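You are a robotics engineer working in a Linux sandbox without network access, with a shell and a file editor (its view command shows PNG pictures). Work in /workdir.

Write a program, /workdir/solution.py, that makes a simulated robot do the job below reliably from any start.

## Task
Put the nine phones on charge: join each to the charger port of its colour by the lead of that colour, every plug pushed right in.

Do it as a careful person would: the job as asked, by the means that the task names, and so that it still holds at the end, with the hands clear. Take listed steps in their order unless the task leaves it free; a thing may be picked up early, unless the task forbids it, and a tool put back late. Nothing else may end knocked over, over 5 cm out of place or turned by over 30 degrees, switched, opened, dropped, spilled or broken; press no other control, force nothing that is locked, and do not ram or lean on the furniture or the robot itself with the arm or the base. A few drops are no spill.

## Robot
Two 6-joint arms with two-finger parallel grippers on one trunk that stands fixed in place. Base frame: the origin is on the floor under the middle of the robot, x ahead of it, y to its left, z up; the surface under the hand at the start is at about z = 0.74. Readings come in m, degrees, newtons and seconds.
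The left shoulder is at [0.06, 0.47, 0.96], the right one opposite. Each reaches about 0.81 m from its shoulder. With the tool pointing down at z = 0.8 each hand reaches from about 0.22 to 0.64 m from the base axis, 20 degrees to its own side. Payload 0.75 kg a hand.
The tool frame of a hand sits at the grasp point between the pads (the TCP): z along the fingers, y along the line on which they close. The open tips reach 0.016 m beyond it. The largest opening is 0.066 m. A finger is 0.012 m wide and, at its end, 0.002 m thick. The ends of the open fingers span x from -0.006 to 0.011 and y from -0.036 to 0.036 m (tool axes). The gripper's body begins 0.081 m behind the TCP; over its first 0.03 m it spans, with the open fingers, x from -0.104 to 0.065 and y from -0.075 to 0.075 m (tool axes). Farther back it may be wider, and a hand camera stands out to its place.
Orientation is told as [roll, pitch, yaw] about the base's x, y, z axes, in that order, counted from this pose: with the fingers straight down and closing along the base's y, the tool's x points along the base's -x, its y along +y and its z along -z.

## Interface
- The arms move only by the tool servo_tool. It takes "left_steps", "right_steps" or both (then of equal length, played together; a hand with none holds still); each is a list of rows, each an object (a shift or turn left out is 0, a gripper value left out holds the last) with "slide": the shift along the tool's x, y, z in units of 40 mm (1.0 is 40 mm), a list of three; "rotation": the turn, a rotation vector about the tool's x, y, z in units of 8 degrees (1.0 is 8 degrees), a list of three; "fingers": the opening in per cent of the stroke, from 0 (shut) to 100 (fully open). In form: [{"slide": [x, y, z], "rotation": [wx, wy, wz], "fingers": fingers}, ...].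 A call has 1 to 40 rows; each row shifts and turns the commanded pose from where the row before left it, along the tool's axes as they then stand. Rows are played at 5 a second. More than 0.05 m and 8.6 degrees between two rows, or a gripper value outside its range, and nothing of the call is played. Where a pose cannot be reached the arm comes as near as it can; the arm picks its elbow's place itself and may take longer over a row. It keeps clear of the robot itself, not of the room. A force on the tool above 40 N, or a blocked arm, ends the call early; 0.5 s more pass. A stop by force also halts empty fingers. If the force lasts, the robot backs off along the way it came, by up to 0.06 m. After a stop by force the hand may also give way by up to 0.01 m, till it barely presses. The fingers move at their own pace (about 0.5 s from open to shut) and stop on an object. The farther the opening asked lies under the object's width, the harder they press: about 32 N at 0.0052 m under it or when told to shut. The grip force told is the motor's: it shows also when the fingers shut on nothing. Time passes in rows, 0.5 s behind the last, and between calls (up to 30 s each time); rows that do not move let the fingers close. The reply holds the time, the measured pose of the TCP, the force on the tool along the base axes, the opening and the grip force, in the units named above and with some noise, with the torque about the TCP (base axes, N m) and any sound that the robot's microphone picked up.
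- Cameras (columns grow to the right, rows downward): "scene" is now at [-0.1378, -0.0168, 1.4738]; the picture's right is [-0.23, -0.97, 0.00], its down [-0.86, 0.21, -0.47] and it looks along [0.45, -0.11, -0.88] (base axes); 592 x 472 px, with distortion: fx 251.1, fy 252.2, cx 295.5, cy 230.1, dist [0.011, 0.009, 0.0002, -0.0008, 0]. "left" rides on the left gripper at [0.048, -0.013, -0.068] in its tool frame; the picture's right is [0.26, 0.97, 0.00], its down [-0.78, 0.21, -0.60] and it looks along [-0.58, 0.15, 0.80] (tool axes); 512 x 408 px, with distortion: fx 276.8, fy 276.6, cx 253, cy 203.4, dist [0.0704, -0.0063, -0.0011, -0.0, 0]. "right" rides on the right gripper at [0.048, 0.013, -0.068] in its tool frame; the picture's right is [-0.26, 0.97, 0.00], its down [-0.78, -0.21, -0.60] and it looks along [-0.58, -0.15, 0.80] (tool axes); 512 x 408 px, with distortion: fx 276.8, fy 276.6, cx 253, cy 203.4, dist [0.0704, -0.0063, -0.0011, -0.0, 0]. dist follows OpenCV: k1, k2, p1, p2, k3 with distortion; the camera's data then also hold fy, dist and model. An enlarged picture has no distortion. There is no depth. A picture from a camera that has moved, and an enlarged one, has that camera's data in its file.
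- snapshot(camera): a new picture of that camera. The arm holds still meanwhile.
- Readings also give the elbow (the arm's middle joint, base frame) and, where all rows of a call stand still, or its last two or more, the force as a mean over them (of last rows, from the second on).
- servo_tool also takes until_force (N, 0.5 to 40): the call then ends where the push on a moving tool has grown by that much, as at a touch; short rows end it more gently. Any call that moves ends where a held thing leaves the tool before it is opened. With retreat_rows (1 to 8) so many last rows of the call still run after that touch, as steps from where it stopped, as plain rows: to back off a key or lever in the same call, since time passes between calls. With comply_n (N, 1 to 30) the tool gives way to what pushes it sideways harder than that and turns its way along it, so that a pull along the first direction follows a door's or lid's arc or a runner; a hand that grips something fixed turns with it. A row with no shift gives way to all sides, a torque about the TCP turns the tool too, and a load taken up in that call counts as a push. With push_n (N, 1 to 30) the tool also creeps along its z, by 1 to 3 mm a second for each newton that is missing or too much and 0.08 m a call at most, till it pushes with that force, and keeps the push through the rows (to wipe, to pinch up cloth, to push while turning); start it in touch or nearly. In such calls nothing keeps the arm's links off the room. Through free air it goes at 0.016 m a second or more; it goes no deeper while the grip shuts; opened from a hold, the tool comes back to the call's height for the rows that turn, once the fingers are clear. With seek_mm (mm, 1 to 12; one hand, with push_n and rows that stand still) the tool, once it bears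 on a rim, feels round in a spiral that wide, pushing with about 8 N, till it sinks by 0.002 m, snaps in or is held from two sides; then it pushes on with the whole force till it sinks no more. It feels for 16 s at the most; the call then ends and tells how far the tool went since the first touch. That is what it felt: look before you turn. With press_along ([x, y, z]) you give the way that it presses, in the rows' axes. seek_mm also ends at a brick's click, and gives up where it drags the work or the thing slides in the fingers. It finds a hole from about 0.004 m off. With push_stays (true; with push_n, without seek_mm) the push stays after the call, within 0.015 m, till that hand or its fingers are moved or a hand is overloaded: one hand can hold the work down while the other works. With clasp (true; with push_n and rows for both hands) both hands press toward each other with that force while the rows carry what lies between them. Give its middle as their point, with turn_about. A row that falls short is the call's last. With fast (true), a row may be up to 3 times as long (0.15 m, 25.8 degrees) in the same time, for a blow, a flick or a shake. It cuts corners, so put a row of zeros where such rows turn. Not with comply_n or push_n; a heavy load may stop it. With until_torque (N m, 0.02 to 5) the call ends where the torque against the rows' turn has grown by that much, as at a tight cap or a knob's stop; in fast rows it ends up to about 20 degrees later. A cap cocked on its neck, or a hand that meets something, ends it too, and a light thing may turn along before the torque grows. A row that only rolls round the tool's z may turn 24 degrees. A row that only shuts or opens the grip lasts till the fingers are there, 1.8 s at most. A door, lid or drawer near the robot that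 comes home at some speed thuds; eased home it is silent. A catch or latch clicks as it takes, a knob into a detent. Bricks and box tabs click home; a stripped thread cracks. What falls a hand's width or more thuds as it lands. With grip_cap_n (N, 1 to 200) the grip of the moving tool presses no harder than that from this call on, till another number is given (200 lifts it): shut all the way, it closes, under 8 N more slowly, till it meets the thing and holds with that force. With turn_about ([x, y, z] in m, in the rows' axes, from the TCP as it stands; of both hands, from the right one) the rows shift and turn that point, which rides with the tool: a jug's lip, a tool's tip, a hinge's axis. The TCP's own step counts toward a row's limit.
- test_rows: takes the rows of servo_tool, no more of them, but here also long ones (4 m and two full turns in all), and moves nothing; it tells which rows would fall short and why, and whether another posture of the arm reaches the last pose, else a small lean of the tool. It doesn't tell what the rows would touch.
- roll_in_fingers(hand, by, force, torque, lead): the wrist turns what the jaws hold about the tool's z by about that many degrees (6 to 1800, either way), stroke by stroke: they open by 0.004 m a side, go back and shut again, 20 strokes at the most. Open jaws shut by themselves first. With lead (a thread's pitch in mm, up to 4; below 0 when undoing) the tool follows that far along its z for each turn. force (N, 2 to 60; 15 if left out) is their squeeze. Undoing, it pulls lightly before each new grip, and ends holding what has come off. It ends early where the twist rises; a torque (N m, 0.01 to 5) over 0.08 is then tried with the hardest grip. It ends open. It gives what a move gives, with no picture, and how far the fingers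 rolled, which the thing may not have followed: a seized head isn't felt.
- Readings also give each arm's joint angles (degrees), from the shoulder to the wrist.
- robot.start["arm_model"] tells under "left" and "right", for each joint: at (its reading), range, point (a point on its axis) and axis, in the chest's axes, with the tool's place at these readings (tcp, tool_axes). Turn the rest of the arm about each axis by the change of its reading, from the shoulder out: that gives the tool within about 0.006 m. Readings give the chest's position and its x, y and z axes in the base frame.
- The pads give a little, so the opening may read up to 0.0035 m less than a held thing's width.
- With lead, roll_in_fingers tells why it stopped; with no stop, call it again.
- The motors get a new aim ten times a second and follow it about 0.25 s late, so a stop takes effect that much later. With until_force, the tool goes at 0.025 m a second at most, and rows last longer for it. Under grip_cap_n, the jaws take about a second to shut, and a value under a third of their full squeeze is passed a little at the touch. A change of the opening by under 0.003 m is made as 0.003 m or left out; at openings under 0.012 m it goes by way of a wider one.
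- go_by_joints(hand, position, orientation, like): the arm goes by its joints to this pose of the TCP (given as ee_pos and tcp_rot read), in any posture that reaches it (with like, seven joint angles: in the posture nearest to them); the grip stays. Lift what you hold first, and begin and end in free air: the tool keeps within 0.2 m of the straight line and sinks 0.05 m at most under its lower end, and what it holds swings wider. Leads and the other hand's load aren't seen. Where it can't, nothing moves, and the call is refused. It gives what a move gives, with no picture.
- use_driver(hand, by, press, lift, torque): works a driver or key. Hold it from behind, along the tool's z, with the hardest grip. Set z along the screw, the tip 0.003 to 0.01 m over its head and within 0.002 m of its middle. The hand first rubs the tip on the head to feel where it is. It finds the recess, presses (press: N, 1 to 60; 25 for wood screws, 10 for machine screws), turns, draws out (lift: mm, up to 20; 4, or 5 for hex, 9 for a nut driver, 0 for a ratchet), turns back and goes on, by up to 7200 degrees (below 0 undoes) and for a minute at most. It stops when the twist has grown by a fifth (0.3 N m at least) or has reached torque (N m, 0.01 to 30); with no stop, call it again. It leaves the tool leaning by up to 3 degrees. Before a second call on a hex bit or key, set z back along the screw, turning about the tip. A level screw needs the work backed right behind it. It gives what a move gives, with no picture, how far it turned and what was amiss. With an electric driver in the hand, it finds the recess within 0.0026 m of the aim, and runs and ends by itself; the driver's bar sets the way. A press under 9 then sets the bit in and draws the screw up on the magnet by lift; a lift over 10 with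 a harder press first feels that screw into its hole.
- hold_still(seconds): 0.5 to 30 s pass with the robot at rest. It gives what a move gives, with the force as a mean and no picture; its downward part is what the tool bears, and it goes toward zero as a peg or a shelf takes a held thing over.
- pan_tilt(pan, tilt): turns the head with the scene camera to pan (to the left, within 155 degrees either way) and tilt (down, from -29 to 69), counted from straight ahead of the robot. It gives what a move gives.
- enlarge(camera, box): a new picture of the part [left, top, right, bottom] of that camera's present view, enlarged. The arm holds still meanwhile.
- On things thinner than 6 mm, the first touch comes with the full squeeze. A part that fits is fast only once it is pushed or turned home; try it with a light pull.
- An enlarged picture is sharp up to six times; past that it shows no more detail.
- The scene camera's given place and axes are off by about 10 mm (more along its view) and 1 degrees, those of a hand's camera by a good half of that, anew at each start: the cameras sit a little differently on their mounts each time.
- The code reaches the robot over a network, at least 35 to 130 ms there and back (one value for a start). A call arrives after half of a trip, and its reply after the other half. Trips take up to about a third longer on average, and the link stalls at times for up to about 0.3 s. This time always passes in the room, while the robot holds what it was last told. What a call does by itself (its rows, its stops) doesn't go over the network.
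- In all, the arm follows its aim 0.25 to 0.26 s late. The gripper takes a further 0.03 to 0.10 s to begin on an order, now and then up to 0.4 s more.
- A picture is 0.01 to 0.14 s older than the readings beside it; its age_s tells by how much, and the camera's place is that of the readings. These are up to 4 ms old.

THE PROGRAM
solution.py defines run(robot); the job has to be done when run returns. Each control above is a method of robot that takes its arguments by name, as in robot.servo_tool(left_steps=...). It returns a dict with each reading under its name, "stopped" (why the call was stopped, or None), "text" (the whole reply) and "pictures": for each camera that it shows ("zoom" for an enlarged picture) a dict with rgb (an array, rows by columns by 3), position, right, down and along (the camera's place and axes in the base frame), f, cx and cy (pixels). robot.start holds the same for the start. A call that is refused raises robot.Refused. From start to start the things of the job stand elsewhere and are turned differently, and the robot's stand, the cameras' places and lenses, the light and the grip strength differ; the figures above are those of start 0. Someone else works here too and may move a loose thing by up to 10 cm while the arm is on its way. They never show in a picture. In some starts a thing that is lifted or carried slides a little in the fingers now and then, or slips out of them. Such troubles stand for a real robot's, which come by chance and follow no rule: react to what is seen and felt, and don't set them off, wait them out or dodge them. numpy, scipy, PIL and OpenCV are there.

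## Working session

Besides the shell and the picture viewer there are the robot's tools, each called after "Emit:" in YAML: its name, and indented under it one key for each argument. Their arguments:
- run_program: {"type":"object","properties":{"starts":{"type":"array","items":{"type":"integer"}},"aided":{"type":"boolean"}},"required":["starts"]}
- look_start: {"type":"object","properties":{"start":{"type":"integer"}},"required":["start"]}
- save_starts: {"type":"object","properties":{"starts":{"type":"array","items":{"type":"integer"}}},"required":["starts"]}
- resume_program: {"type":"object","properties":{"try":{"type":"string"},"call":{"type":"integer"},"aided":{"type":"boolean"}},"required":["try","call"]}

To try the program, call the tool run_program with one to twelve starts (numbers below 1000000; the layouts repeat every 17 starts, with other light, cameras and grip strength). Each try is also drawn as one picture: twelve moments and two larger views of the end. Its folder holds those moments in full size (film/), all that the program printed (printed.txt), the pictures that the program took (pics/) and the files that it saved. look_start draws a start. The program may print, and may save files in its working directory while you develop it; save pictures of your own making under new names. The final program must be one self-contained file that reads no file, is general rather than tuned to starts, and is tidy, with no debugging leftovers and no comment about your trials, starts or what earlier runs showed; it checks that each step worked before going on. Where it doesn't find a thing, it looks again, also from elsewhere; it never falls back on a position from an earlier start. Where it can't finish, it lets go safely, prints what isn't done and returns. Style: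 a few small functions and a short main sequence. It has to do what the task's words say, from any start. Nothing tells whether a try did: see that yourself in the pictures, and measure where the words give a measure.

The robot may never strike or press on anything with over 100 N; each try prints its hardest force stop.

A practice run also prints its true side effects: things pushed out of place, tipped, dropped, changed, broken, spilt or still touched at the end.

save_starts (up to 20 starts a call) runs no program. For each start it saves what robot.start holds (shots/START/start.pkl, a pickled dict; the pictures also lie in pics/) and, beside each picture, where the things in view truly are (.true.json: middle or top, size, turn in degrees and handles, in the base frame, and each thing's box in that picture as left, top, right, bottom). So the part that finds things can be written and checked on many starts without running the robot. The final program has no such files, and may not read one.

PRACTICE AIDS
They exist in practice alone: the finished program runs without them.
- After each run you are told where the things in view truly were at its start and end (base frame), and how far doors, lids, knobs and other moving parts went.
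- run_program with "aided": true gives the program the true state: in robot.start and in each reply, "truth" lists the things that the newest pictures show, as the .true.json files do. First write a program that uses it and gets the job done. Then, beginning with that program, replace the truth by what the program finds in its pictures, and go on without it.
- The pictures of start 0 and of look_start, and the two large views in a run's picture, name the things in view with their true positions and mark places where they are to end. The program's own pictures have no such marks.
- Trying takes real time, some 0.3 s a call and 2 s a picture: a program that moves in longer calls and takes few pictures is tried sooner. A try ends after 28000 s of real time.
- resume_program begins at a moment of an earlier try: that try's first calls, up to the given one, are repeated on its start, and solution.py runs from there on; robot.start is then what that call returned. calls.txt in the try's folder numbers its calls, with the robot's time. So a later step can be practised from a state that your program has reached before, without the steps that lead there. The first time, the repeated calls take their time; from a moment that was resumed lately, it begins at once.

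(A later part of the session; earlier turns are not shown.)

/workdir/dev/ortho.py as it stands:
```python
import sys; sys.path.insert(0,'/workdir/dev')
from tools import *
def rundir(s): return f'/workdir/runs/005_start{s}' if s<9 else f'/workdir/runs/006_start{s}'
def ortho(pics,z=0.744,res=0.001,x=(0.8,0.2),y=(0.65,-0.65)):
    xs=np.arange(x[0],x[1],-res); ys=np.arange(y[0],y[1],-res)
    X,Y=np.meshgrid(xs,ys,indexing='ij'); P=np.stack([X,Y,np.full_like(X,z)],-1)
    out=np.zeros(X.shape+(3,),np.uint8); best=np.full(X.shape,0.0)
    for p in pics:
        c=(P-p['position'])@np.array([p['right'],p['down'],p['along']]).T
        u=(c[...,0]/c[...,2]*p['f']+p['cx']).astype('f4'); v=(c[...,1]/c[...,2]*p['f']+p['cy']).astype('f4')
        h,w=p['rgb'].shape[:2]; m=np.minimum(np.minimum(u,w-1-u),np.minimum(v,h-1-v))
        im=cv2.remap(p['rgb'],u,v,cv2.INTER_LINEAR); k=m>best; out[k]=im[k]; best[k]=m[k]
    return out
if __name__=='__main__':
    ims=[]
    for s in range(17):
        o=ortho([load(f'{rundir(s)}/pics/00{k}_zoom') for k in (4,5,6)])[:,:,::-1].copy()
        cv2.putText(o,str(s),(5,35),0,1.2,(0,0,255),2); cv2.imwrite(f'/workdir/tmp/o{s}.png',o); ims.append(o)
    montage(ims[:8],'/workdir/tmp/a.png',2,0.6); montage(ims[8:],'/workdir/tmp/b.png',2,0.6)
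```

View /workdir/tmp/b.png

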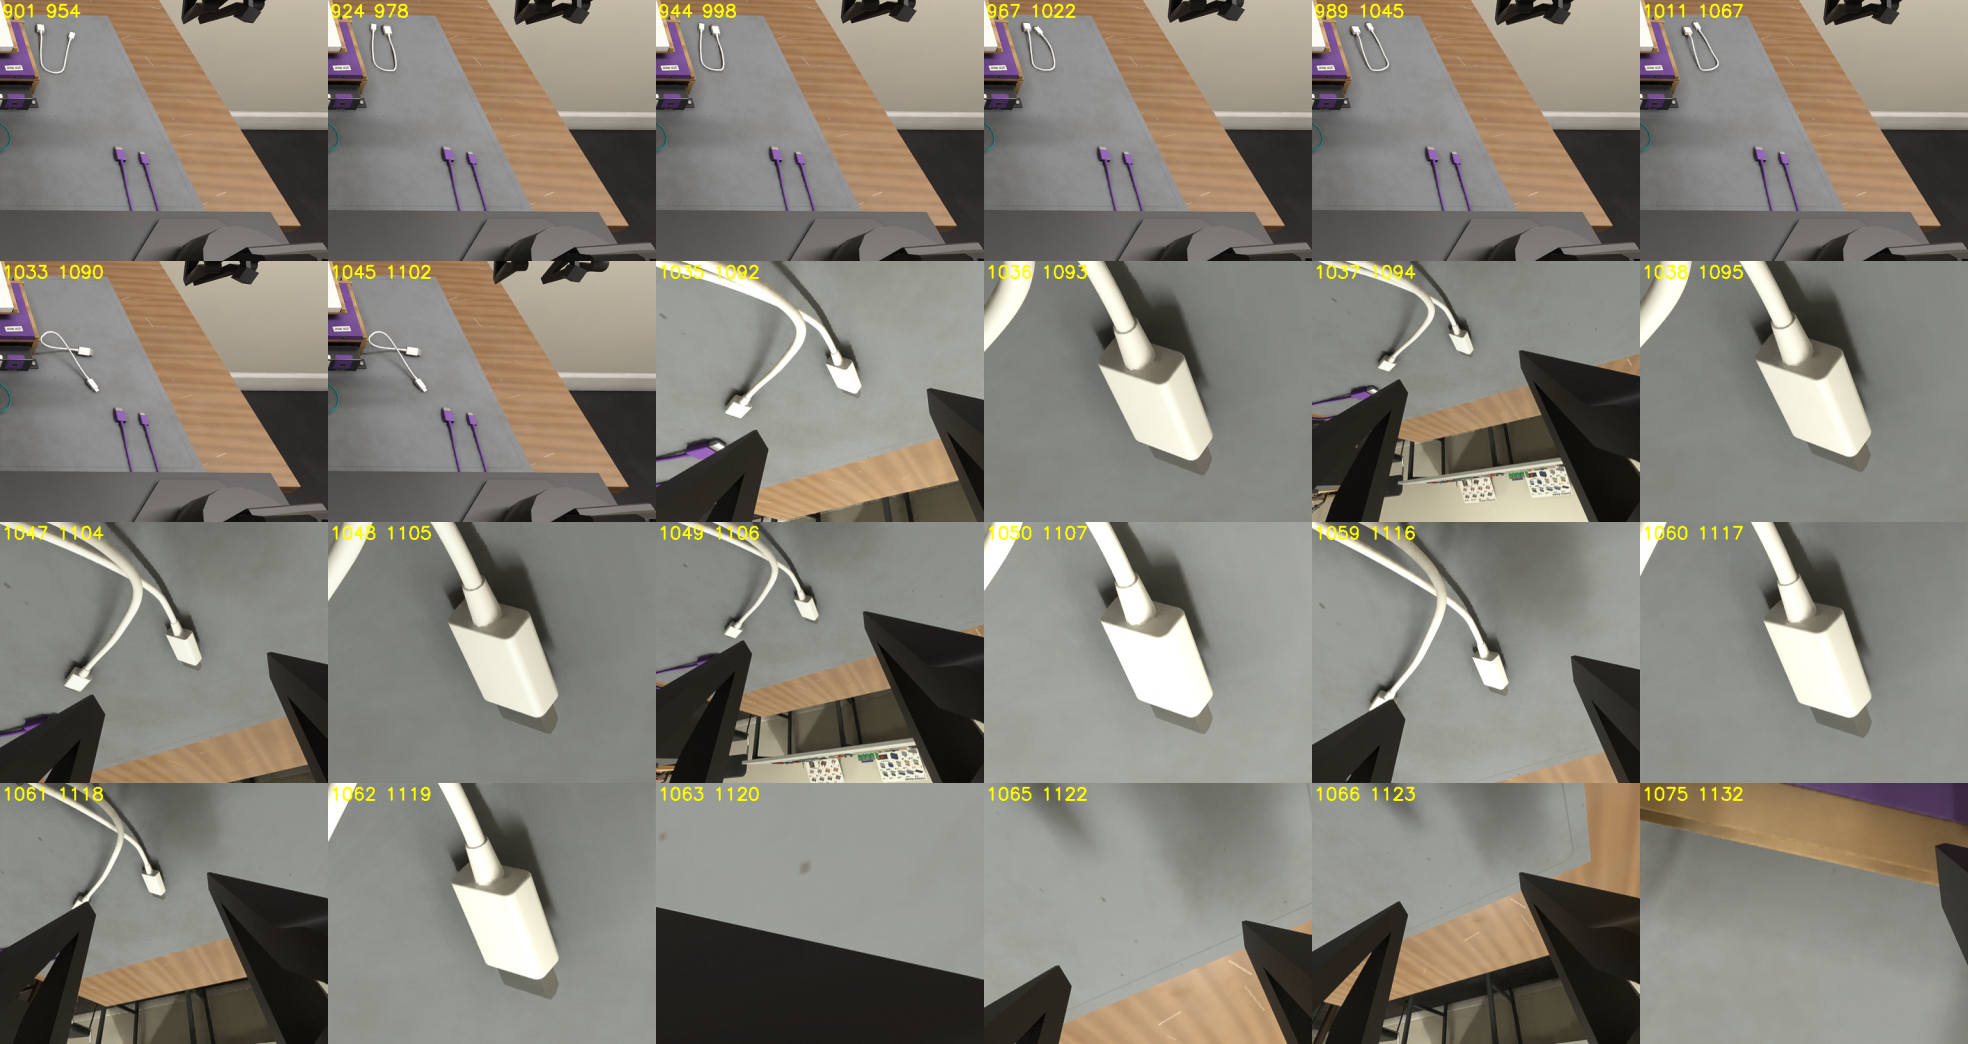

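```bash
cd /workdir; cmp solution.py old/solution_045.py && echo same; cd dev; python endv.py 046; ls /workdir; nproc
```

```text
same
__pycache__
build.sh
dev
old
pics
runs
shots
solution.py
src
start0
tmp
2
```

View /workdir/tmp/end.png

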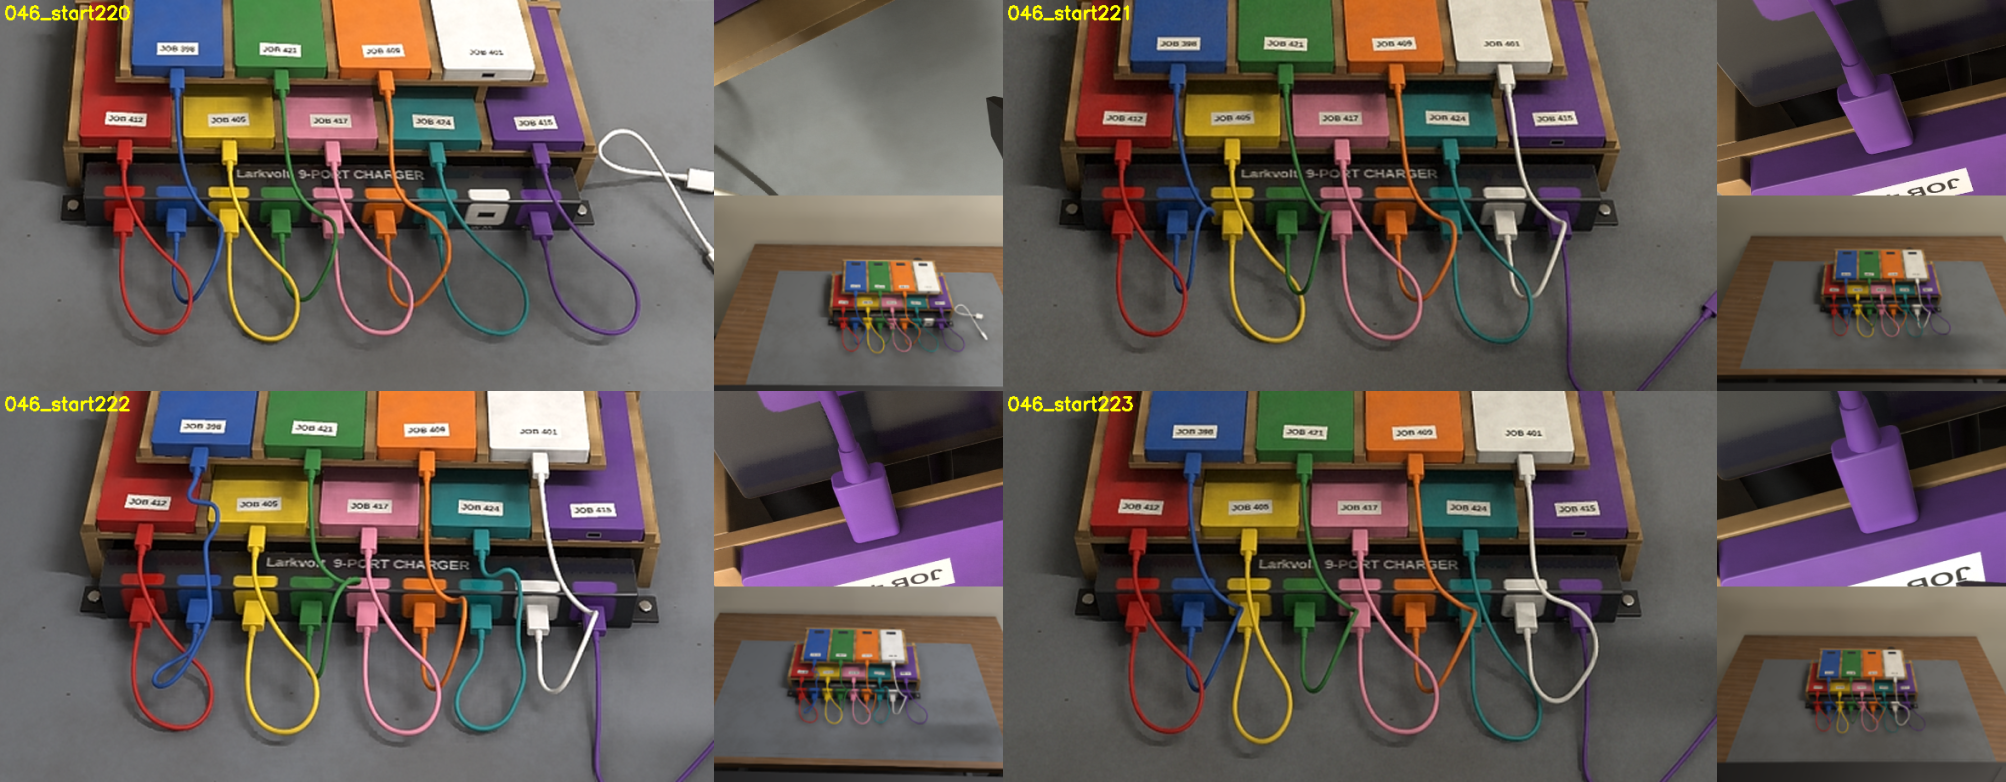

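```bash
cd /workdir; cat src/h_job.py
```

```text
# ---------------------------------------------------------------- the job

# The work goes from left to right, each lead's large plug first: its small one then lies flat, on the free side.
FRONT = 0.27   # half the width of the strip before the charger, which the joined leads need
STEPS = 16     # after so many steps on one lead, the others come first
# Where a lead's large plug may be laid down: before the charger, or on either side of the station.
SPOTS = [(x * MM, y * MM) for x in range(-90, 241, 30) for y in range(-480, 541, 15) if x < -40 or not -285 < y < 330]


def before_port(colour, kind, aside=0.03):
    """Where a plug waits on the table for its port."""
    return lying(kind, -0.048, port_place(colour, kind)[1, 3] - aside - SPAN * (kind is SMALL))


def upside_down(plugs):
    """Whether a lead lies with its small plug to the left of its large one."""
    return len(plugs) == 2 and difference(plugs[LARGE], plugs[SMALL])[1] > 0.015 and plugs[LARGE][:3, 0] @ plugs[SMALL][:3, 0] > 0.3


class Job:
    def __init__(self, robot):
        self.left, self.right = self.hands = [Hand(robot, side) for side in ("left", "right")]
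        self.seats, self.known = {}, {}   # the plugs that are in, and the grips worked out for spots on the table
        self.snags = Counter()            # how often each thing was tried in vain
        self.patience = 50                # how many more troubles are borne
        self.false_alarms = 0             # plugs heard to come out, though all were seen to be in
        self.troubles = Trouble, robot.Refused, ValueError, cv2.error   # the last two come of pictures with nothing to fit
        self.scene = Scene(robot)

    @property
    def middle(self):
        """The strip before the charger that both hands reach."""
        return -0.11 - self.right.station[1, 3], 0.05 - self.right.station[1, 3]

    def find_station(self):
        for hand in self.hands:
            hand.park()
            hand.anchor(hand.goal)
        self.scene.find_station()

    def calibrate(self, hand):
        self.clear_hands()
        hand.find_fingers(self.scene.station)
        hand.calibrate(self.scene.station)

    def clear_hands(self, working=None):
        for hand in self.hands:
            if hand is not working:
                hand.park()

    def survey(self):
        self.clear_hands()
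        self.scene.survey(self.seats)

    def loose(self, colour):
        return [kind for kind in (LARGE, SMALL) if (colour, kind) not in self.seats]

    def note_seat(self, colour, kind, seat):
        """Note that a plug is in, or with None that it is not."""
        self.seats = {plug: seat for plug, seat in {**self.seats, (colour, kind): seat}.items() if seat}
        boxes = [port_place(*plug)[:3, 3] + np.array([[-32, -8, -21], [0, 8, 4]]) * MM for plug in self.seats]
        self.left.obstacles = self.right.obstacles = np.array([*STATION, *boxes])

    def plugs_out(self):
        """By the sounds, how many of the plugs noted as in have come out again."""
        return max(0, len(self.seats) - sum(hand.snaps - hand.pops for hand in self.hands) - self.false_alarms)

    def search(self, colour):
        """Look for a lead's plugs with the hands' cameras, over the whole table."""
        for hand in self.hands:
            self.clear_hands(hand)
            for x, y in ((-0.08, 0.08), (-0.08, 0.3), (0.12, 0.34), (0.28, 0.34)):
                middle = apply(hand.station, (x, y * hand.sign, 0.004 - PORT_HEIGHT))
                pose = hand.eased(hand_pose(middle + (-0.08, 0, 0.2), 10))
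                if hand.strain(pose) < np.inf:
                    hand.travel(pose)
                    plugs = best_plugs(hand.blobs(colour, middle, 0.15), self.loose(colour))
                    if plugs:
                        return {kind: inv(hand.station) @ pose for kind, pose in plugs.items()}
        raise Trouble("the %s lead is not in view" % NAMES[colour])

    def locate(self, colour, closely=False):
        """Where the loose plugs of a lead lie; a lead that is all loose may show no more than its cable."""
        self.survey()
        plugs = self.scene.plugs(colour, self.loose(colour))
        if closely or not plugs and (len(self.loose(colour)) == 1 or next(self.scene.cable(colour), None) is None):
            plugs = self.search(colour)
        say('locate', NAMES[colour], {k.name: (p[:2, 3] * 1e3, round(np.degrees(heading_of(p)))) for k, p in plugs.items()}) #DBG
        return plugs

    def table_grips(self, kind, place):
        return {**self.left.table_grips(kind, place), **self.right.table_grips(kind, place)}

    def port_grips(self, colour, kind):
        return {**self.left.port_grips(colour, kind), **self.right.port_grips(colour, kind)}

    def spot_grips(self, kind, place):
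        """The grips with which a thing can be laid down here with ease."""
        key = kind, place.round(3).tobytes()
            self.known[key] = {(hand, lean): cost for (hand, lean), cost in self.table_grips(kind, place).items()
                               if hand.strain(hand.station @ place @ grip_pose(kind, lean)) < 1}

    def handles(self, colour, kind, place):
        """What each grip on a plug costs; it counts against the grip if cables lie close or it has failed before."""
        extra = min(self.scene.view.hemming(colour, kind, place) / 3, 8) + 2 * self.snags[colour, kind]
        return {grip: cost + extra + self.snags[colour, kind, grip] for grip, cost in self.table_grips(kind, place).items()}

    def pick(self, colour, kind, place, wanted):
        """Take a thing up with the best of the wanted grips; returns the hand. A plug that is hemmed in gives way to its cable."""
        hand, lean = grip = cheapest(common(self.handles(colour, kind, place), wanted))
        self.clear_hands(hand)
        self.snags.update([(colour, kind), (colour, kind, grip)])
        if kind is CABLE:
            hand.pick_cable(colour, place, lean)
        else:
            plug, lean = hand.approach(colour, kind, place, lean, wanted)
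            if kind is LARGE and self.snags[colour, kind] < 4 and hand.hemmed(colour, kind, plug):
                self.snags[colour, kind] += 3
                raise Trouble("another lead lies against %s" % plug_name(colour, kind))
            hand.grasp(colour, kind, plug, lean)
        self.snags[colour, kind] = self.snags[colour, LARGE] = 0
        self.snags[colour, kind, grip] -= 1
        return hand

    def takers(self, colour):
        """The hands that can bring a lead to its port; the right one can always pass it on."""
        costs = self.port_grips(colour, LARGE)
        return {hand for (hand, _), cost in costs.items() if cost < max(2, min(costs.values()) + 0.1)} | {self.right}

    def way_on(self, x, y, wanted, takers, strip):
        """What it costs to go on from a lead whose large plug lies here, if that strip before the charger is needed first."""
        grips = self.spot_grips(LARGE, lying(LARGE, x, y))
        if not any(hand in takers for hand, _ in grips):
            return 60
        if strip is None:
            return min(common(grips, wanted).values(), default=12)
        return min(common(grips, wanted).values(), default=4) + 6 * (abs(y) < FRONT) + 25 * (strip[0] - 0.025 < y < FRONT + 0.03)

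    def holds_on(self, colour, plugs):
        """The ways to take a lead up: the cost, the kind and place of the hold, and where that is to lie from the large plug's spot.

        The cable serves where the large plug is hard to get at, and to turn over a lead that lies upside down."""
        holds = [(0, LARGE, plugs[LARGE], frame())] if LARGE in plugs and not upside_down(plugs) else []
        for rank, place in enumerate(self.scene.cable(colour)):
            holds += [(3 + rank / 3, CABLE, place @ frame(turn=turn * Z), frame(BEND, (turn + (upside_down(plugs) - 0.5) * np.pi) * Z))
                      for turn in (0, np.pi)]
        return holds

    def best_spot(self, colour, kind, handles, offset, strip=None):
        """Where best to lay the hold on a lead that is taken with one of these grips, or None."""
        wanted = self.port_grips(colour, LARGE)
        takers = self.takers(colour) if strip else {hand for hand, _ in wanted}
        taken = min([port_place(*plug)[1, 3] - 0.07 for plug in self.seats], default=1)
        spots = [(x, y) for x, y in SPOTS if handles and not taken < y < FRONT + 0.03]
        best = np.inf, None
        for least, x, y in sorted((self.scene.crowding(colour, x, y) + abs(x + 0.06) * 2 + abs(y) * 2, x, y) for x, y in spots):
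            goal = lying(kind, x, y) @ offset
            ways = common(handles, self.spot_grips(kind, goal)) if least < best[0] else {}
            if ways:
                cost = least + min(ways.values()) + self.way_on(x, y, wanted, takers, strip)
                best = min(best, (cost, goal), key=lambda option: option[0])
        return best[1]

    def plan_relay(self, colour, plugs, strip):
        """The kind and place of the hold by which to take a lead, and where to lay that."""
        holds = [(extra, self.handles(colour, kind, place), kind, place, offset)
                 for extra, kind, place, offset in self.holds_on(colour, plugs)]
        for _, handles, kind, place, offset in sorted(holds, key=lambda hold: hold[0] + min(hold[1].values(), default=np.inf)):
            goal = self.best_spot(colour, kind, handles, offset, strip)
            if goal is not None:
                say('relay', NAMES[colour], strip and np.round(strip, 2), kind.name, 'FLIP' * bool(upside_down(plugs)), place[:2, 3] * 1e3, round(np.degrees(heading_of(place))), '->', goal[:2, 3] * 1e3, round(np.degrees(heading_of(goal)))) #DBG
                return kind, place, goal
        raise Trouble("no hand can take the %s lead" % NAMES[colour])

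    def check_carry(self, hand, colour):
        hand.check_grip(colour)
        if self.plugs_out():
            raise Trouble("the %s lead has pulled out a plug" % NAMES[colour])

    def relay(self, colour, plugs, strip=None):
        """Lay a lead somewhere better: outside that strip, or else within reach of a hand that can plug it in."""
        kind, place, goal = self.plan_relay(colour, plugs, strip)
        hand = self.pick(colour, kind, place, self.spot_grips(kind, goal))
        hand.carry(goal)
        self.check_carry(hand, colour)
        hand.set_down(goal)

    def in_reach(self, colour, plugs):
        takers = self.takers(colour)
        return any(hand in takers for kind, plug in plugs.items() for hand, _ in self.table_grips(kind, plug))

    def park_lead(self, colour, strip):
        """Lay a lead outside a strip before the charger, where it needs no handing over from left to right any more."""
        for _ in range(4):
            plugs = self.locate(colour)
            if self.in_reach(colour, plugs) and colour not in self.scene.lying_in(strip):
                return
            self.relay(colour, plugs, strip)

    def clear(self, strip, but):
        """Park the loose leads that reach into a strip before the charger."""
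        self.survey()
        for colour in self.scene.lying_in(strip):
            if colour != but and len(self.loose(colour)) == 2 and self.snags[colour, "parking"] < 3:
                self.snags[colour, "parking"] += 1
                self.park_lead(colour, strip)
                self.snags[colour, "parking"] = 0

    def sort_leads(self):
        """While the middle is free, pass to the right hand the leads whose ports only it can reach."""
        self.survey()
        for colour in range(9):
            if not self.in_reach(colour, self.scene.plugs(colour, self.loose(colour))):
                self.clear(self.middle, colour)
                self.park_lead(colour, self.middle)

    def lay_before_port(self, hand, colour, back=0.0):
        """Let the held lead down before its ports, till its small plug is seen to lie on the free side."""
        place = shifted(before_port(colour, LARGE, hand.aside(colour) * MM), -back * X)
        for margin in (0.03, 0.05, 0.08):
            hand.carry(place, margin)
            self.check_carry(hand, colour)
            self.scene.survey(self.seats, [place[1, 3]])
            if self.scene.shows_right_of(colour, place[1, 3] - 0.04):
                return hand
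            say('CROSSED') #DBG
        self.snags.update([(colour, "crossed")] + 4 * [(colour, LARGE, (hand, hand.lean))])
        if self.snags[colour, "crossed"] < 3:
            raise Trouble("the %s lead lies crossed" % NAMES[colour])
        return hand

    def fetch_lead(self, colour):
        """Take a loose lead by its large plug and bring it before its ports."""
        y, wanted = port_place(colour, LARGE)[1, 3], self.port_grips(colour, LARGE)
        self.clear((min(y - 0.145, self.middle[0]), y + 0.02), colour)
        for bearable in (6, 6, 7, 10, 20):
            plugs = self.locate(colour)
            handles = self.handles(colour, LARGE, plugs[LARGE]) if LARGE in plugs and not upside_down(plugs) else {}
            if min(common(handles, wanted).values(), default=np.inf) < bearable:
                return self.lay_before_port(self.pick(colour, LARGE, plugs[LARGE], wanted), colour)
            self.relay(colour, plugs)
        raise Trouble("the %s lead cannot be brought to its port" % NAMES[colour])

    def fetch_end(self, colour, kind):
        """Take the loose plug of a lead whose other end is in, and raise it to its port's height."""
        home, wanted = before_port(colour, kind), self.port_grips(colour, kind)
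        self.snags[colour, "end"] += 1
        place = self.locate(colour, closely=self.snags[colour, "end"] % 3 == 0)[kind]
        if not common(self.table_grips(kind, place), wanted):
            hand = self.pick(colour, kind, place, self.table_grips(kind, home))
            hand.move(hand.eased(shifted(hand.pose, 0.03 * Z)), shifted(hand.station @ home @ inv(hand.held), 0.03 * Z), step=0.02)
            hand.set_down(home)
            place = home
        hand = self.pick(colour, kind, place, wanted)
        hand.home, self.snags[colour, "end"] = home, 0
        hand.move(hand.eased(shifted(hand.pose, (-0.005, 0, port_place(colour, kind)[2, 3] + PORT_HEIGHT))), step=0.02)
        return hand

    def regrip(self, colour, kind, plug):
        """Take hold of a plug that is in its port."""
        hand, lean, _ = self.seats[colour, kind]
        self.clear_hands(hand)
        hand.hover(kind, plug, lean)
        hand.home = before_port(colour, kind)
        hand.grasp(colour, kind, plug, lean)
        return hand

    def verify(self, colour, kind, trusting=True):
        """Look whether a plug is in its seat; one that is half out is pushed again."""
        hand, _, seat = self.seats[colour, kind]
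        plug = hand.find_seated(colour, kind, seat, trusting)
        if plug is None:
            say('GONE', plug_name(colour, kind), trusting) #DBG
            self.note_seat(colour, kind, None)
        elif difference(seat, plug)[0] < -3.5 * MM:
            say('AJAR', plug_name(colour, kind)) #DBG
            self.regrip(colour, kind, plug).press(seat, (0, 0))
            hand.let_go()

    def verify_all(self):
        """If a plug was heard to come out, look at those that were in till it is found."""
        for trusting in (True, False):
            for (colour, kind), (hand, lean, seat) in reversed(self.seats.items()):
                if self.plugs_out():
                    self.clear_hands(hand)
                    hand.hover(kind, seat, lean)
                    self.verify(colour, kind, trusting)
        self.false_alarms += self.plugs_out()

    def push_in(self, hand, colour):
        kind = hand.kind
        self.note_seat(colour, kind, hand.insert(colour))
        hand.let_go()
        self.verify(colour, kind)

    def lay_anew(self, colour):
        """Take out the large plug of a lead whose small one cannot be taken up, and lay that lead again, farther back.

        A small plug is never pulled: its phone would come along."""
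        seat, self.snags[colour, "end"] = self.seats[colour, LARGE].pose, 0
        hand = self.regrip(colour, LARGE, seat)
        hand.pull_out(seat)
        self.note_seat(colour, LARGE, None)
        hand.move(hand.eased(hand.pose_for(seat, (-25, -70, 0))), step=0.02)
        self.push_in(self.lay_before_port(hand, colour, 0.025), colour)

    def next_lead(self):
        """The leftmost lead that is not joined, or None. One that goes on failing is left for the end, and then given up."""
        waiting = [colour for colour in range(9) if self.loose(colour) and self.snags[colour, "steps"] < 2 * STEPS]
        return min(waiting, key=lambda colour: self.snags[colour, "steps"] >= STEPS, default=None) if self.patience else None

    def work_on(self, colour):
        """Do the next step that a lead needs."""
        say('=== JOIN', NAMES[colour], self.left.reply['time'], self.right.reply['time']) #DBG
        loose = self.loose(colour)
        self.snags[colour, "steps"] += 1
        if len(loose) == 2:
            self.push_in(self.fetch_lead(colour), colour)
        elif loose == [SMALL] and self.snags[colour, "end"] >= 4:
            self.lay_anew(colour)
        else:
            self.push_in(self.fetch_end(colour, *loose), colour)

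    def attempt(self, step, *arguments, tries=5):
        """Do a step; after trouble, clear the hands away and begin it again. Tells whether it was done."""
        for _ in range(min(tries, self.patience)):
            try:
                step(*arguments)
                return True
            except self.troubles as trouble:
                say('TROUBLE', trouble) #DBG
                print("Trouble: %s." % trouble)
                self.patience -= 1
                self.withdraw()
        return False

    def withdraw(self):
        for hand in self.hands * 2:
            with suppress(*self.troubles):
                hand.withdraw()

    def report(self):
        for colour, kind in PLUGS:
            if (colour, kind) not in self.seats:
                print("Not done: %s is not in its port." % plug_name(colour, kind))
        if self.plugs_out():
            print("Not done: a plug was heard to come out again.")


def run(robot):
    job = Job(robot)
    if job.attempt(job.find_station) and all(job.attempt(job.calibrate, hand) for hand in job.hands):
        job.attempt(job.sort_leads)
        for colour in iter(job.next_lead, None):
            job.attempt(job.work_on, colour, tries=1)
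            job.attempt(job.verify_all)
    job.withdraw()
    job.report()
```

```bash
cd /workdir; ls runs | tail -5; cat runs/046_start220/printed.txt | head -80; for s in 221 222 223; do echo == $s; cat runs/046_start$s/printed.txt | head -30; done; cat dev/mock.py
```

```text
045_start231
046_start220
046_start221
046_start222
046_start223
Trouble: the fingers did not shut on the white cable alone.
Trouble: the right arm was stopped.
Trouble: the white large plug is not where it was.
Trouble: the white large plug is not where it was.
Trouble: the white large plug is not where it was.
Trouble: the white cable is not where it was.
Trouble: the white large plug is not where it was.
Trouble: the white cable is not where it was.
Trouble: the white large plug is not where it was.
Trouble: the white cable is not where it was.
Trouble: the white large plug is not where it was.
Trouble: the white cable is not where it was.
Trouble: the white large plug is not where it was.
Trouble: the white cable is not where it was.
Trouble: the white large plug is not where it was.
Trouble: the white cable is not where it was.
Trouble: the white large plug is not where it was.
Trouble: the white cable is not where it was.
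Trouble: the white large plug is not where it was.
Trouble: the white cable is not where it was.
Trouble: the white large plug is not where it was.
Trouble: the white cable is not where it was.
Trouble: the white large plug is not where it was.
Trouble: the white large plug is not where it was.
Trouble: the white cable is not where it was.
Trouble: the white large plug is not where it was.
Trouble: the white cable is not where it was.
Trouble: the white large plug is not where it was.
Trouble: the white cable is not where it was.
Trouble: the white large plug is not where it was.
Trouble: the white cable is not where it was.
Trouble: the white large plug is not where it was.
Trouble: the white cable is not where it was.
Trouble: the fingers did not shut on the white large plug alone.
Trouble: the white cable is not where it was.
Not done: the white large plug is not in its port.
Not done: the white small plug is not in its port.
== 221
== 222
Trouble: a pose is out of the right arm's reach.
Trouble: the right arm was stopped.
== 223
"""kinematic mock of the whole job on the saved surveys"""
import sys, pickle, json, time
import lib; from lib import *
from tools import load
from ortho import rundir
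np.set_printoptions(precision=2,suppress=True,linewidth=200)
VERB='-v' in sys.argv
def test(s, seed=0):
    rng=np.random.default_rng(s+100*seed); out=[]
    lib.say=lambda *a: (out.append(' '.join(map(str,a))), VERB and print(*a))
    start=pickle.load(open(f'/workdir/shots/{s}/start.pkl','rb'))
    class R: Refused=KeyError
    R.start=start
    shots=[load(f'{rundir(s)}/pics/00{k}_zoom') for k in (4,5,6)]
    c=Camera(None,'scene',shots[1]); c.balance(Picture(shots[1],camera_pose(shots[1]),c.grey),grid(np.arange(.3,.42,.004),np.arange(-.2,.2,.004),TABLE))
    S=Scene.__new__(Scene); S.tile=lambda y: Picture(shots[TILES.index(y)],camera_pose(shots[TILES.index(y)]),c.grey)
    S.station=find_station([S.tile(y) for y in TILES],(.3,-.5),(.7,.5))[1]; S.survey(set())
    P={k:S.plugs(k,[LARGE,SMALL]) for k in range(9)}
    truth={t['name']:t for t in json.load(open(f'/workdir/shots/{s}/pics/000_scene.true.json'))['things']}
    d=np.median([np.array(truth[NAMES[k]+' large plug']['centre'])-apply(S.station@P[k][LARGE],LARGE.middle) for k in range(9) if NAMES[k]+' large plug' in truth and LARGE in P[k]],0)
    station=frame(S.station[:3,3]+d*[1,1,0])
    S.survey=lambda *a: None; S.shows_right_of=lambda *a: True; R.hold_still=lambda **k: None; S.plugs=lambda k,kinds: {a:b for a,b in P[k].items() if a in kinds}
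    st=dict(t=0,room=1,relays=0,ins=[])
    def play(self,path,opening=None):
        st['t']+=.2*len(self.rows(path))+.65
        for q in path:
            T=self.chain.forward(q-self.lead(0))[0]
            r=min(clearance(apply(inv(self.station)@T,GRIPPER[np.abs(GRIPPER[:,1])>.02]),STATION),clearance(apply(T,GRIPPER),FOOT)) if self.station is not None else 1
            if r<.003: st.setdefault('where',{}).setdefault((sys._getframe(2).f_code.co_name,sys._getframe(3).f_code.co_name,self.side,self.kind and self.kind.name,self.lean,'foot' if clearance(apply(T,GRIPPER),FOOT)<.003 else 'st'),((inv(self.station)@T)[:3,3]*1e3).round().tolist()+[round(r*1e3,1)])
            st['room']=min(r,st['room'])
        self.aim=path[-1]; self.q=self.goal
        if opening is not None: self.width=opening if opening else st['kind'].width-.0012
    if not hasattr(Arm,'read0'): Arm.read0=Arm.read
    Arm.read=lambda self,r: r and self.read0(r)
    Hand.play=play; Hand.learn=lambda *a:None; Hand.anchor=lambda *a:None
    Hand.fingers=lambda self,o:(play(self,[self.aim]*5,o))
    Hand.look=lambda *a:None
    def spot(self,colour,kind,guess): st['kind']=kind; st['colour']=colour; return self.station@P[colour][kind]
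    Hand.spot=spot; lib.fit_plug=lambda pic,c,k,b,*a,**kw:(b[0],1); Hand.measure=lambda s,c,k,p,*a:(p,1)
    def top_view(self,m,reach):
        st['kind']=CABLE; V=R(); V.points=np.tile(m,(30,1)); V.labels=np.full(30,st['colour']); return V
    Hand.top_view=top_view; Hand.hemmed=lambda *a: False
    def pick_cable(self,colour,*a): st['colour']=colour; PICKC(self,colour,*a)
    Hand.pick_cable=pick_cable
    Hand.sight_port=lambda self,c,port,*a: port
    def paint(k,x,y):
        S.view.leads[S.view.leads==k]=-1; m=np.zeros(S.view.leads.shape,np.uint8)
        pts=S.view.index([[x+.005,y,0],[x-.135,y,0],[x-.135,y-.04,0],[x-.02,y-.075,0]])[:,::-1].astype(np.int32)
        cv2.polylines(m,[pts],False,1,4); S.view.leads[m>0]=k
    def set_down(self,place,old=SETDOWN):
        kind,k=self.kind,st['colour']; old(self,place); st['relays']+=1
        x,y=place[:2,3]
        if (k,LARGE) in J.seats: P[k][SMALL]=place; return
        x,y=(x,y)-BEND[:2]*(kind is CABLE); P[k]={LARGE:lying(LARGE,x,y),SMALL:lying(SMALL,x-.025,y-.07)@frame(turn=-.5*Z)}; paint(k,x,y)
    Hand.set_down=set_down
    def press(self,port,aim):
        for f in FORCES[:5]: self.push(self.pose_for(port,8*X),X,f)
        k=st['colour']; y=port_place(k,LARGE)[1,3]
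        lean=np.degrees(np.arctan2(self.pose[0,2],-self.pose[2,2])); st['ins'].append('%s%d/%d'%(self.side[0],round(lean),self.aside(k)))
        if self.kind is LARGE: P[k][SMALL]=lying(SMALL,-.065,y-.08-self.aside(k)*MM*.9)@frame(turn=-.75*Z)
        S.view.leads[S.view.leads==k]=-1
        return True
    Hand.press=lambda *a:(press(*a),0)
    J=Job.__new__(Job); J.left,J.right=J.hands=[Hand(R,x) for x in ('left','right')]
    J.seats,J.known,J.snags,J.scene,J.patience={},{},Counter(),S,40; J.false_alarms=99; J.troubles=(Trouble,)
    for h in J.hands: h.station=station.copy(); h.chain.offsets=rad(rng.normal(size=6)*[.4,.4,.4,3,1.5,2.5]); h.park()
    t0=time.time()
    J.attempt(J.sort_leads)
    for k in iter(J.next_lead,None): J.attempt(J.work_on,k,tries=1)
    print(s,station[:2,3],'seated',len(J.seats),'relays',st['relays'],'t %d cpu %d room %.0f'%(st['t'],time.time()-t0,st['room']*1e3),' '.join(st['ins']))
    print('    ',' '.join(o.split()[1]+'*'*('cable' in o) for o in out if o.startswith('relay')), [o for o in out if 'TROUB' in o][:3], st.get('where'))
SETDOWN=Hand.set_down; PICKC=Hand.pick_cable
for s in [int(a) for a in sys.argv[1:] if a[0]!='-'] or range(17): test(s)
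```

```bash
cd /workdir; sed -n 1,260p src/f_work.py
```

```text
# ---------------------------------------------------------------- handling plugs

CARRY, TRANSIT = TABLE + 0.3, TABLE + 0.18   # heights of the tool with a hanging lead, and without
LANE = 0.07                                  # how far before the charger a hanging lead clears the joined ones
FORCES = (5, 9, 13, 17, 21, 25, 29, 33)      # the steps of a push, in N
FIRM = 24                                    # a reading of so many N drives a plug to its stop
# Where to aim the nose, in mm to the left of and above the port's middle: a row of touches for each look at the port.
AIMS = [[(0, 0), (0, 0), (0, 0), (0, -1)], [(0, 0), (1.3, 0), (-1.3, 0), (0, 1.2)], [(0, 0), (0, -1.8), (1.3, 1), (-1.3, 1)]]
# How a plug may have slipped in the fingers: mm forward and up, and degrees nose down.
SLIPS = [(0, 0, 0), (0, -3, 0), (0, 3, 0), (0, 0, 15), (0, 0, -15), (-4, 0, 0), (4, 0, 0), (0, -3, -25), (0, -3, 25)]
DRIFT = 0.3   # by how many mm friction draws an advancing nose toward the other arm
Seat = namedtuple("Seat", "hand lean pose")   # which hand pushed a plug in, with which lean, and where the plug then was


def grip_pose(kind, lean):
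    """The tool in the frame of a plug that lies flat: fingertips all but on the table, just behind the nose."""
    tool = hand_pose((0, 0, 0), lean)
    tips = apply(tool, FINGER[1:3])
    return shifted(tool, (kind.toe - tips[:, 0].max(), 0, 0.3 * MM - kind.height / 2 - tips[:, 2].min()))


def common(a, b):
    """The choices that two tables of costs share, with their costs added."""
    return {choice: a[choice] + b[choice] for choice in a if choice in b}


def cheapest(costs):
    if not costs:
        raise Trouble("no grip fits")
    return min(costs, key=costs.get)


class Hand(SeeingArm):
    """Takes up plugs, lays them down and pushes them in. Places are given in the station's frame."""

    def __init__(self, robot, side):
        super().__init__(robot, side)
        self.held = self.kind = self.lean = None   # the plug in the tool's frame, its kind, and the grip on it
        self.home = None                           # where it may be laid down
        self.obstacles = STATION
        self.rest = hand_pose((0.36, 0.46 * self.sign, 1.06), 15)

    def table_grips(self, kind, place):
        """How awkward each possible grip is on a plug that lies here."""
        costs = {}
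        for lean in kind.leans:
            tool = place @ grip_pose(kind, lean)
            room = min(clearance(apply(tool, GRIPPER), self.obstacles), clearance(apply(self.station @ tool, GRIPPER), FOOT))
            if room > 2 * MM:
                costs[self, lean] = abs(lean - 28) / 20 + max(0, 1 - room / 0.012) + self.strain(self.station @ tool)
        return {grip: cost for grip, cost in costs.items() if cost < np.inf}

    def port_grips(self, colour, kind):
        """How awkward each possible grip is at a port. A lead is laid badly if the hand has to turn right for it."""
        port, costs = self.station @ port_place(colour, kind), {}
        for lean in kind.leans[3:]:
            grip = grip_pose(kind, lean)
            cost = abs(lean - 30) / 10 + self.strain(*[port @ frame(x * X) @ grip for x in (0.004, -0.035)])
            if cost < np.inf:
                turn = heading_of(self.eased(shifted(port @ grip, (0, -0.07, 0.21))) @ inv(grip)) if kind is LARGE else 0
                costs[self, lean] = cost + max(0, -turn) / rad(6)
        return costs

    def travel(self, goal, opening=STROKE):
        """With empty fingers: over everything on the table to the goal."""
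        here, over = self.pose, []
        if norm((goal - here)[:2, 3]) > 0.09:
            over = [self.at_height(pose, TRANSIT) for pose in (here, goal) if pose[2, 3] < TRANSIT - 0.02]
        self.move(*over, goal, step=0.048, opening=opening)

    def park(self):
        if norm((self.rest - self.pose)[:3, 3]) > 0.04:
            self.travel(self.rest, None)

    def hover(self, kind, plug, lean):
        """Go to where the camera has a good view of a plug."""
        self.travel(self.eased(shifted(level(plug) @ frame(-0.03 * X) @ grip_pose(kind, min(lean, 30)), 0.07 * Z)))

    def top_view(self, middle, reach):
        return TopView([self.look(box_around(middle, [reach, reach, 0]))], middle[:2] - reach, middle[:2] + reach, middle[2])

    def blobs(self, colour, middle, reach):
        """What looks like a plug of that colour on the table around this point."""
        view = self.top_view(middle, reach)
        return find_plugs(view, colour, ~view.shadow(corners_of(self.station, self.obstacles)))

    def measure(self, colour, kind, plug, spread, tilts=(0,)):
        """Fit a plug that lies at about this pose, or somewhat nearer or farther; returns the pose and its share."""
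        picture = self.look(apply(plug, kind.box * 1.2))
        begins = [shifted(kind.tilted(plug, tilt), far * (plug[:3, 3] - picture.eye)) for tilt in tilts for far in (0, -0.05, 0.05)]
        best = fit_plug(picture, colour, kind, begins, spread) #DBG
        say('   fit', round(best[1], 2), difference(plug, best[0]) * U) #DBG
        return best #DBG
        return fit_plug(picture, colour, kind, begins, spread)

    def spot(self, colour, kind, guess):
        """The pose of a plug that lies near the guess. One of the other kind would seem to lie far off the table's plane."""
        for reach in (0.07, 0.14):
            blobs = self.blobs(colour, apply(guess, kind.middle), reach)
            for blob in sorted(blobs, key=lambda blob: blob[LARGE][0] + blob[SMALL][0] - 3 * blob[kind][0]):
                score, pose = blob[kind]
                if score > 0.45:
                    plug, share = self.measure(colour, kind, pose, spread_of(10, (5, 5, 10)), (0, 22, -15))
                    say('   spot', round(score, 2), (plug - guess)[:3, 3] * 1e3) #DBG
                    if share > 0.55 and -9 * MM < plug[2, 3] - kind.height / 2 - TABLE < 14 * MM:
                        return plug
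        raise Trouble("%s is not where it was" % plug_name(colour, kind))

    def approach(self, colour, kind, place, lean, wanted):
        """Hover over a plug that lies near this place; returns its pose and this lean, or else that of another wanted grip."""
        plug = planned = self.station @ place
        for _ in range(2):
            guess = level(plug)
            self.hover(kind, guess, lean)
            plug = self.spot(colour, kind, guess)
            grips = common(self.table_grips(kind, inv(self.station) @ plug), wanted)
            if (self, lean) not in grips and (grips or norm((plug - planned)[:2, 3]) > 0.015):
                _, lean = cheapest(grips)
            if norm((plug - guess)[:3, 3]) < 0.04:
                break
        say('  pick', self.side, lean, (inv(self.station) @ plug)[:3, 3] * 1e3, np.degrees(turn_of(inv(self.station) @ plug))) #DBG
        self.home = lying(kind, *(inv(self.station) @ plug)[:2, 3])
        return plug, lean

    def hemmed(self, colour, kind, plug):
        """Whether the fingers would pinch another lead along with this plug, which may hide that lead from the head."""
        view = self.top_view(plug[:3, 3], 0.06)
        view.trace_leads(~view.shadow(corners_of(self.station, self.obstacles)))
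        say('   hemming', view.hemming(colour, kind, plug)) #DBG
        return view.hemming(colour, kind, plug) > 12

    def settle(self, goal, free):
        """Nudge the tool till it is at the goal; returns how far off it stays."""
        for _ in range(3):
            if norm((goal - self.pose)[:3, 3]) > 1.5 * MM:
                self.nudge(goal, free)
        return norm((goal - self.pose)[:3, 3])

    def grasp(self, colour, kind, plug, lean):
        grip = grip_pose(kind, lean)
        self.move(self.eased(shifted(plug @ grip, 0.04 * Z)), shifted(plug @ grip, 0.012 * Z), step=0.02, opening=kind.width + 0.012)
        plug, share = self.measure(colour, kind, plug, spread_of(3, 2))
        if share < 0.4:
            raise Trouble("%s has moved" % plug_name(colour, kind))
        self.settle(shifted(plug @ grip, 5 * MM * Z), True)
        if self.settle(plug @ grip, False) > 4.5 * MM:
            say('   at grip', difference(plug @ grip, self.pose) * U, self.reply[self.side + '_contact_force']) #DBG
            raise Trouble("something is in the way beside %s" % plug_name(colour, kind))
        say('   at grip', difference(plug @ grip, self.pose) * U, self.reply[self.side + '_contact_force']) #DBG
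        if (self.pose - plug @ grip)[2, 3] > 1.5 * MM:
            self.relax()
        self.pinch(colour, kind, lean, inv(grip) @ frame(difference(inv(grip), inv(self.pose) @ plug)[:3] * [1, 0, 1]))

    def pick_cable(self, colour, place, lean):
        """Take up a cable that passes near this place, with the fingertips on the table."""
        cable, grip, self.home = self.station @ place, grip_pose(CABLE, lean), place
        self.hover(CABLE, cable, lean)
        for reach, height in ((0.03, 0.025), (0.012, 0.008)):
            view = self.top_view(cable[:3, 3], reach)
            offsets = view.points[view.labels == colour] - cable[:3, 3]
            if len(offsets) < 20:
                raise Trouble("the %s cable is not where it was" % NAMES[colour])
            nearest = offsets[norm(offsets, axis=1).argmin()]
            cable = shifted(cable, offsets[norm(offsets - nearest, axis=1) < 6 * MM].mean(0))
            say('   cable', len(offsets), difference(self.station @ place, cable)[:3] * 1e3) #DBG
            self.move(shifted(cable @ grip, height * Z), step=0.02, opening=0.016)
        for depth in (0, 4 * MM, 8 * MM):
            self.nudge(shifted(cable @ grip, -depth * Z), free=False)
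            if (self.pose - cable @ grip)[2, 3] > 3 * MM - depth:
                break
        self.relax()
        say('   at grip', difference(cable @ grip, self.pose) * U, self.reply[self.side + '_contact_force']) #DBG
        self.pinch(colour, CABLE, lean, inv(grip))

    def pinch(self, colour, kind, lean, held):
        """Shut the fingers; their opening has to be that of the one thing."""
        self.kind, self.lean, self.held = kind, lean, held
        self.fingers(0)
        if not self.holds() or self.width > kind.width - 0.4 * MM:
            say('   width', self.width) #DBG
            self.let_go()
            raise Trouble("the fingers did not shut on %s alone" % plug_name(colour, kind))

    def holds(self):
        return self.kind is not None and abs(self.width + 1.2 * MM - self.kind.width) < 1.5 * MM

    def check_grip(self, colour):
        if not self.holds():
            say('   width', self.width) #DBG
            raise Trouble("%s is not in the fingers" % plug_name(colour, self.kind))

    def carry(self, place, margin=0.025):
        """Lift the whole lead, take it round the front of the station and let it down till the grip is just over the place.

        What hangs first comes to rest. It is set down ahead, and a single plug a margin to its own side, so that nothing crosses."""
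        goal = self.station @ place @ inv(self.held)
        top = shifted(goal, {LARGE: (0.04, -margin, 0.19), SMALL: (0.04, margin, 0.19), CABLE: (0.16, 0, 0.16)}[self.kind])
        lane = [shifted(end, min(0, self.station[0, 3] - LANE - end[0, 3]) * X) for end in (self.pose, top)]
        self.move(self.at_height(self.pose, TABLE + 0.12), *[self.at_height(pose, CARRY) for pose in (self.pose, *lane, top)])
        self.home = place
        self.read(self.robot.hold_still(seconds=1.5))
        self.move(*[self.eased(between(top, goal, share)) for share in (0, 0.35, 0.7)], step=0.025)

    def set_down(self, place):
        goal = self.station @ place @ inv(self.held)
        self.move(shifted(goal, 8 * MM * Z), step=0.02)
        self.nudge(shifted(goal, MM * Z), free=False)
        self.let_go()

    def let_go(self):
        self.fingers(min(self.width + 0.011, STROKE))
        self.held = self.kind = None
        self.move(self.eased(shifted(self.pose, (-0.005, 0, 0.04))), step=0.02)

    def withdraw(self):
        """Lay down what is still held, and clear the table."""
        if self.holds():
            goal = self.station @ self.home @ inv(self.held)
            try:
                self.move(self.eased(shifted(self.pose, 0.002 * Z - 0.015 * (self.pose @ self.held)[:3, 0])), step=0.01)
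                if norm((goal - self.pose)[:2, 3]) > 0.18:
                    self.carry(self.home)
                else:
                    self.move(self.at_height(goal, max(self.pose[2, 3], goal[2, 3] + 0.015)), step=0.02)
                self.set_down(self.home)
            except Trouble:
                self.let_go()
        elif self.kind is not None:
            self.let_go()
        self.park()

    def nose_at(self, port):
        """Where the tip of the held plug is, in the port's frame."""
        return apply(inv(port) @ self.pose @ self.held, self.kind.nose * X)

    def pose_for(self, port, tip):
        """The tool's pose that puts the tip of the held plug here, in mm in the port's frame."""
        return port @ frame(np.array(tip) * MM - self.kind.nose * X) @ inv(self.held)

    def aside(self, colour):
        """From how many mm to the right the held plug can come to its port, pushing the cables of joined leads aside."""
        port = self.station @ port_place(colour, self.kind)
        return next((y for y in (40, 22, 10) if self.strain(*[self.pose_for(port, (x, -y, 0)) for x in (-3, -30)]) < np.inf), 0)

    def measure_grip(self, colour):
        """Measure how the plug sits in the fingers. They have to lean forward, or the gripper would meet the shelves."""
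        self.check_grip(colour)
        picture = self.look(apply(self.pose @ self.held, self.kind.box))
        begins = [self.kind.tilted(self.pose @ self.held @ frame((x * MM, 0, z * MM)), tilt) for x, z, tilt in SLIPS]
        plug, share = fit_plug(picture, colour, self.kind, begins, spread_of((4, 0.5, 4), (1, 10, 1)), held=True)
        say('   held', round(share, 2), difference(begins[0], plug) * U, self.width) #DBG
        grip = inv(plug) @ self.pose
        toe, heel = apply(grip, FINGER[1:3])
        if share < 0.45 or toe[0] > -MM or heel[2] > MM or grip[0, 2] < np.sin(rad(5)):
            raise Trouble("%s sits badly in the fingers" % plug_name(colour, self.kind))
        self.held = inv(self.pose) @ plug

    def covers(self):
```

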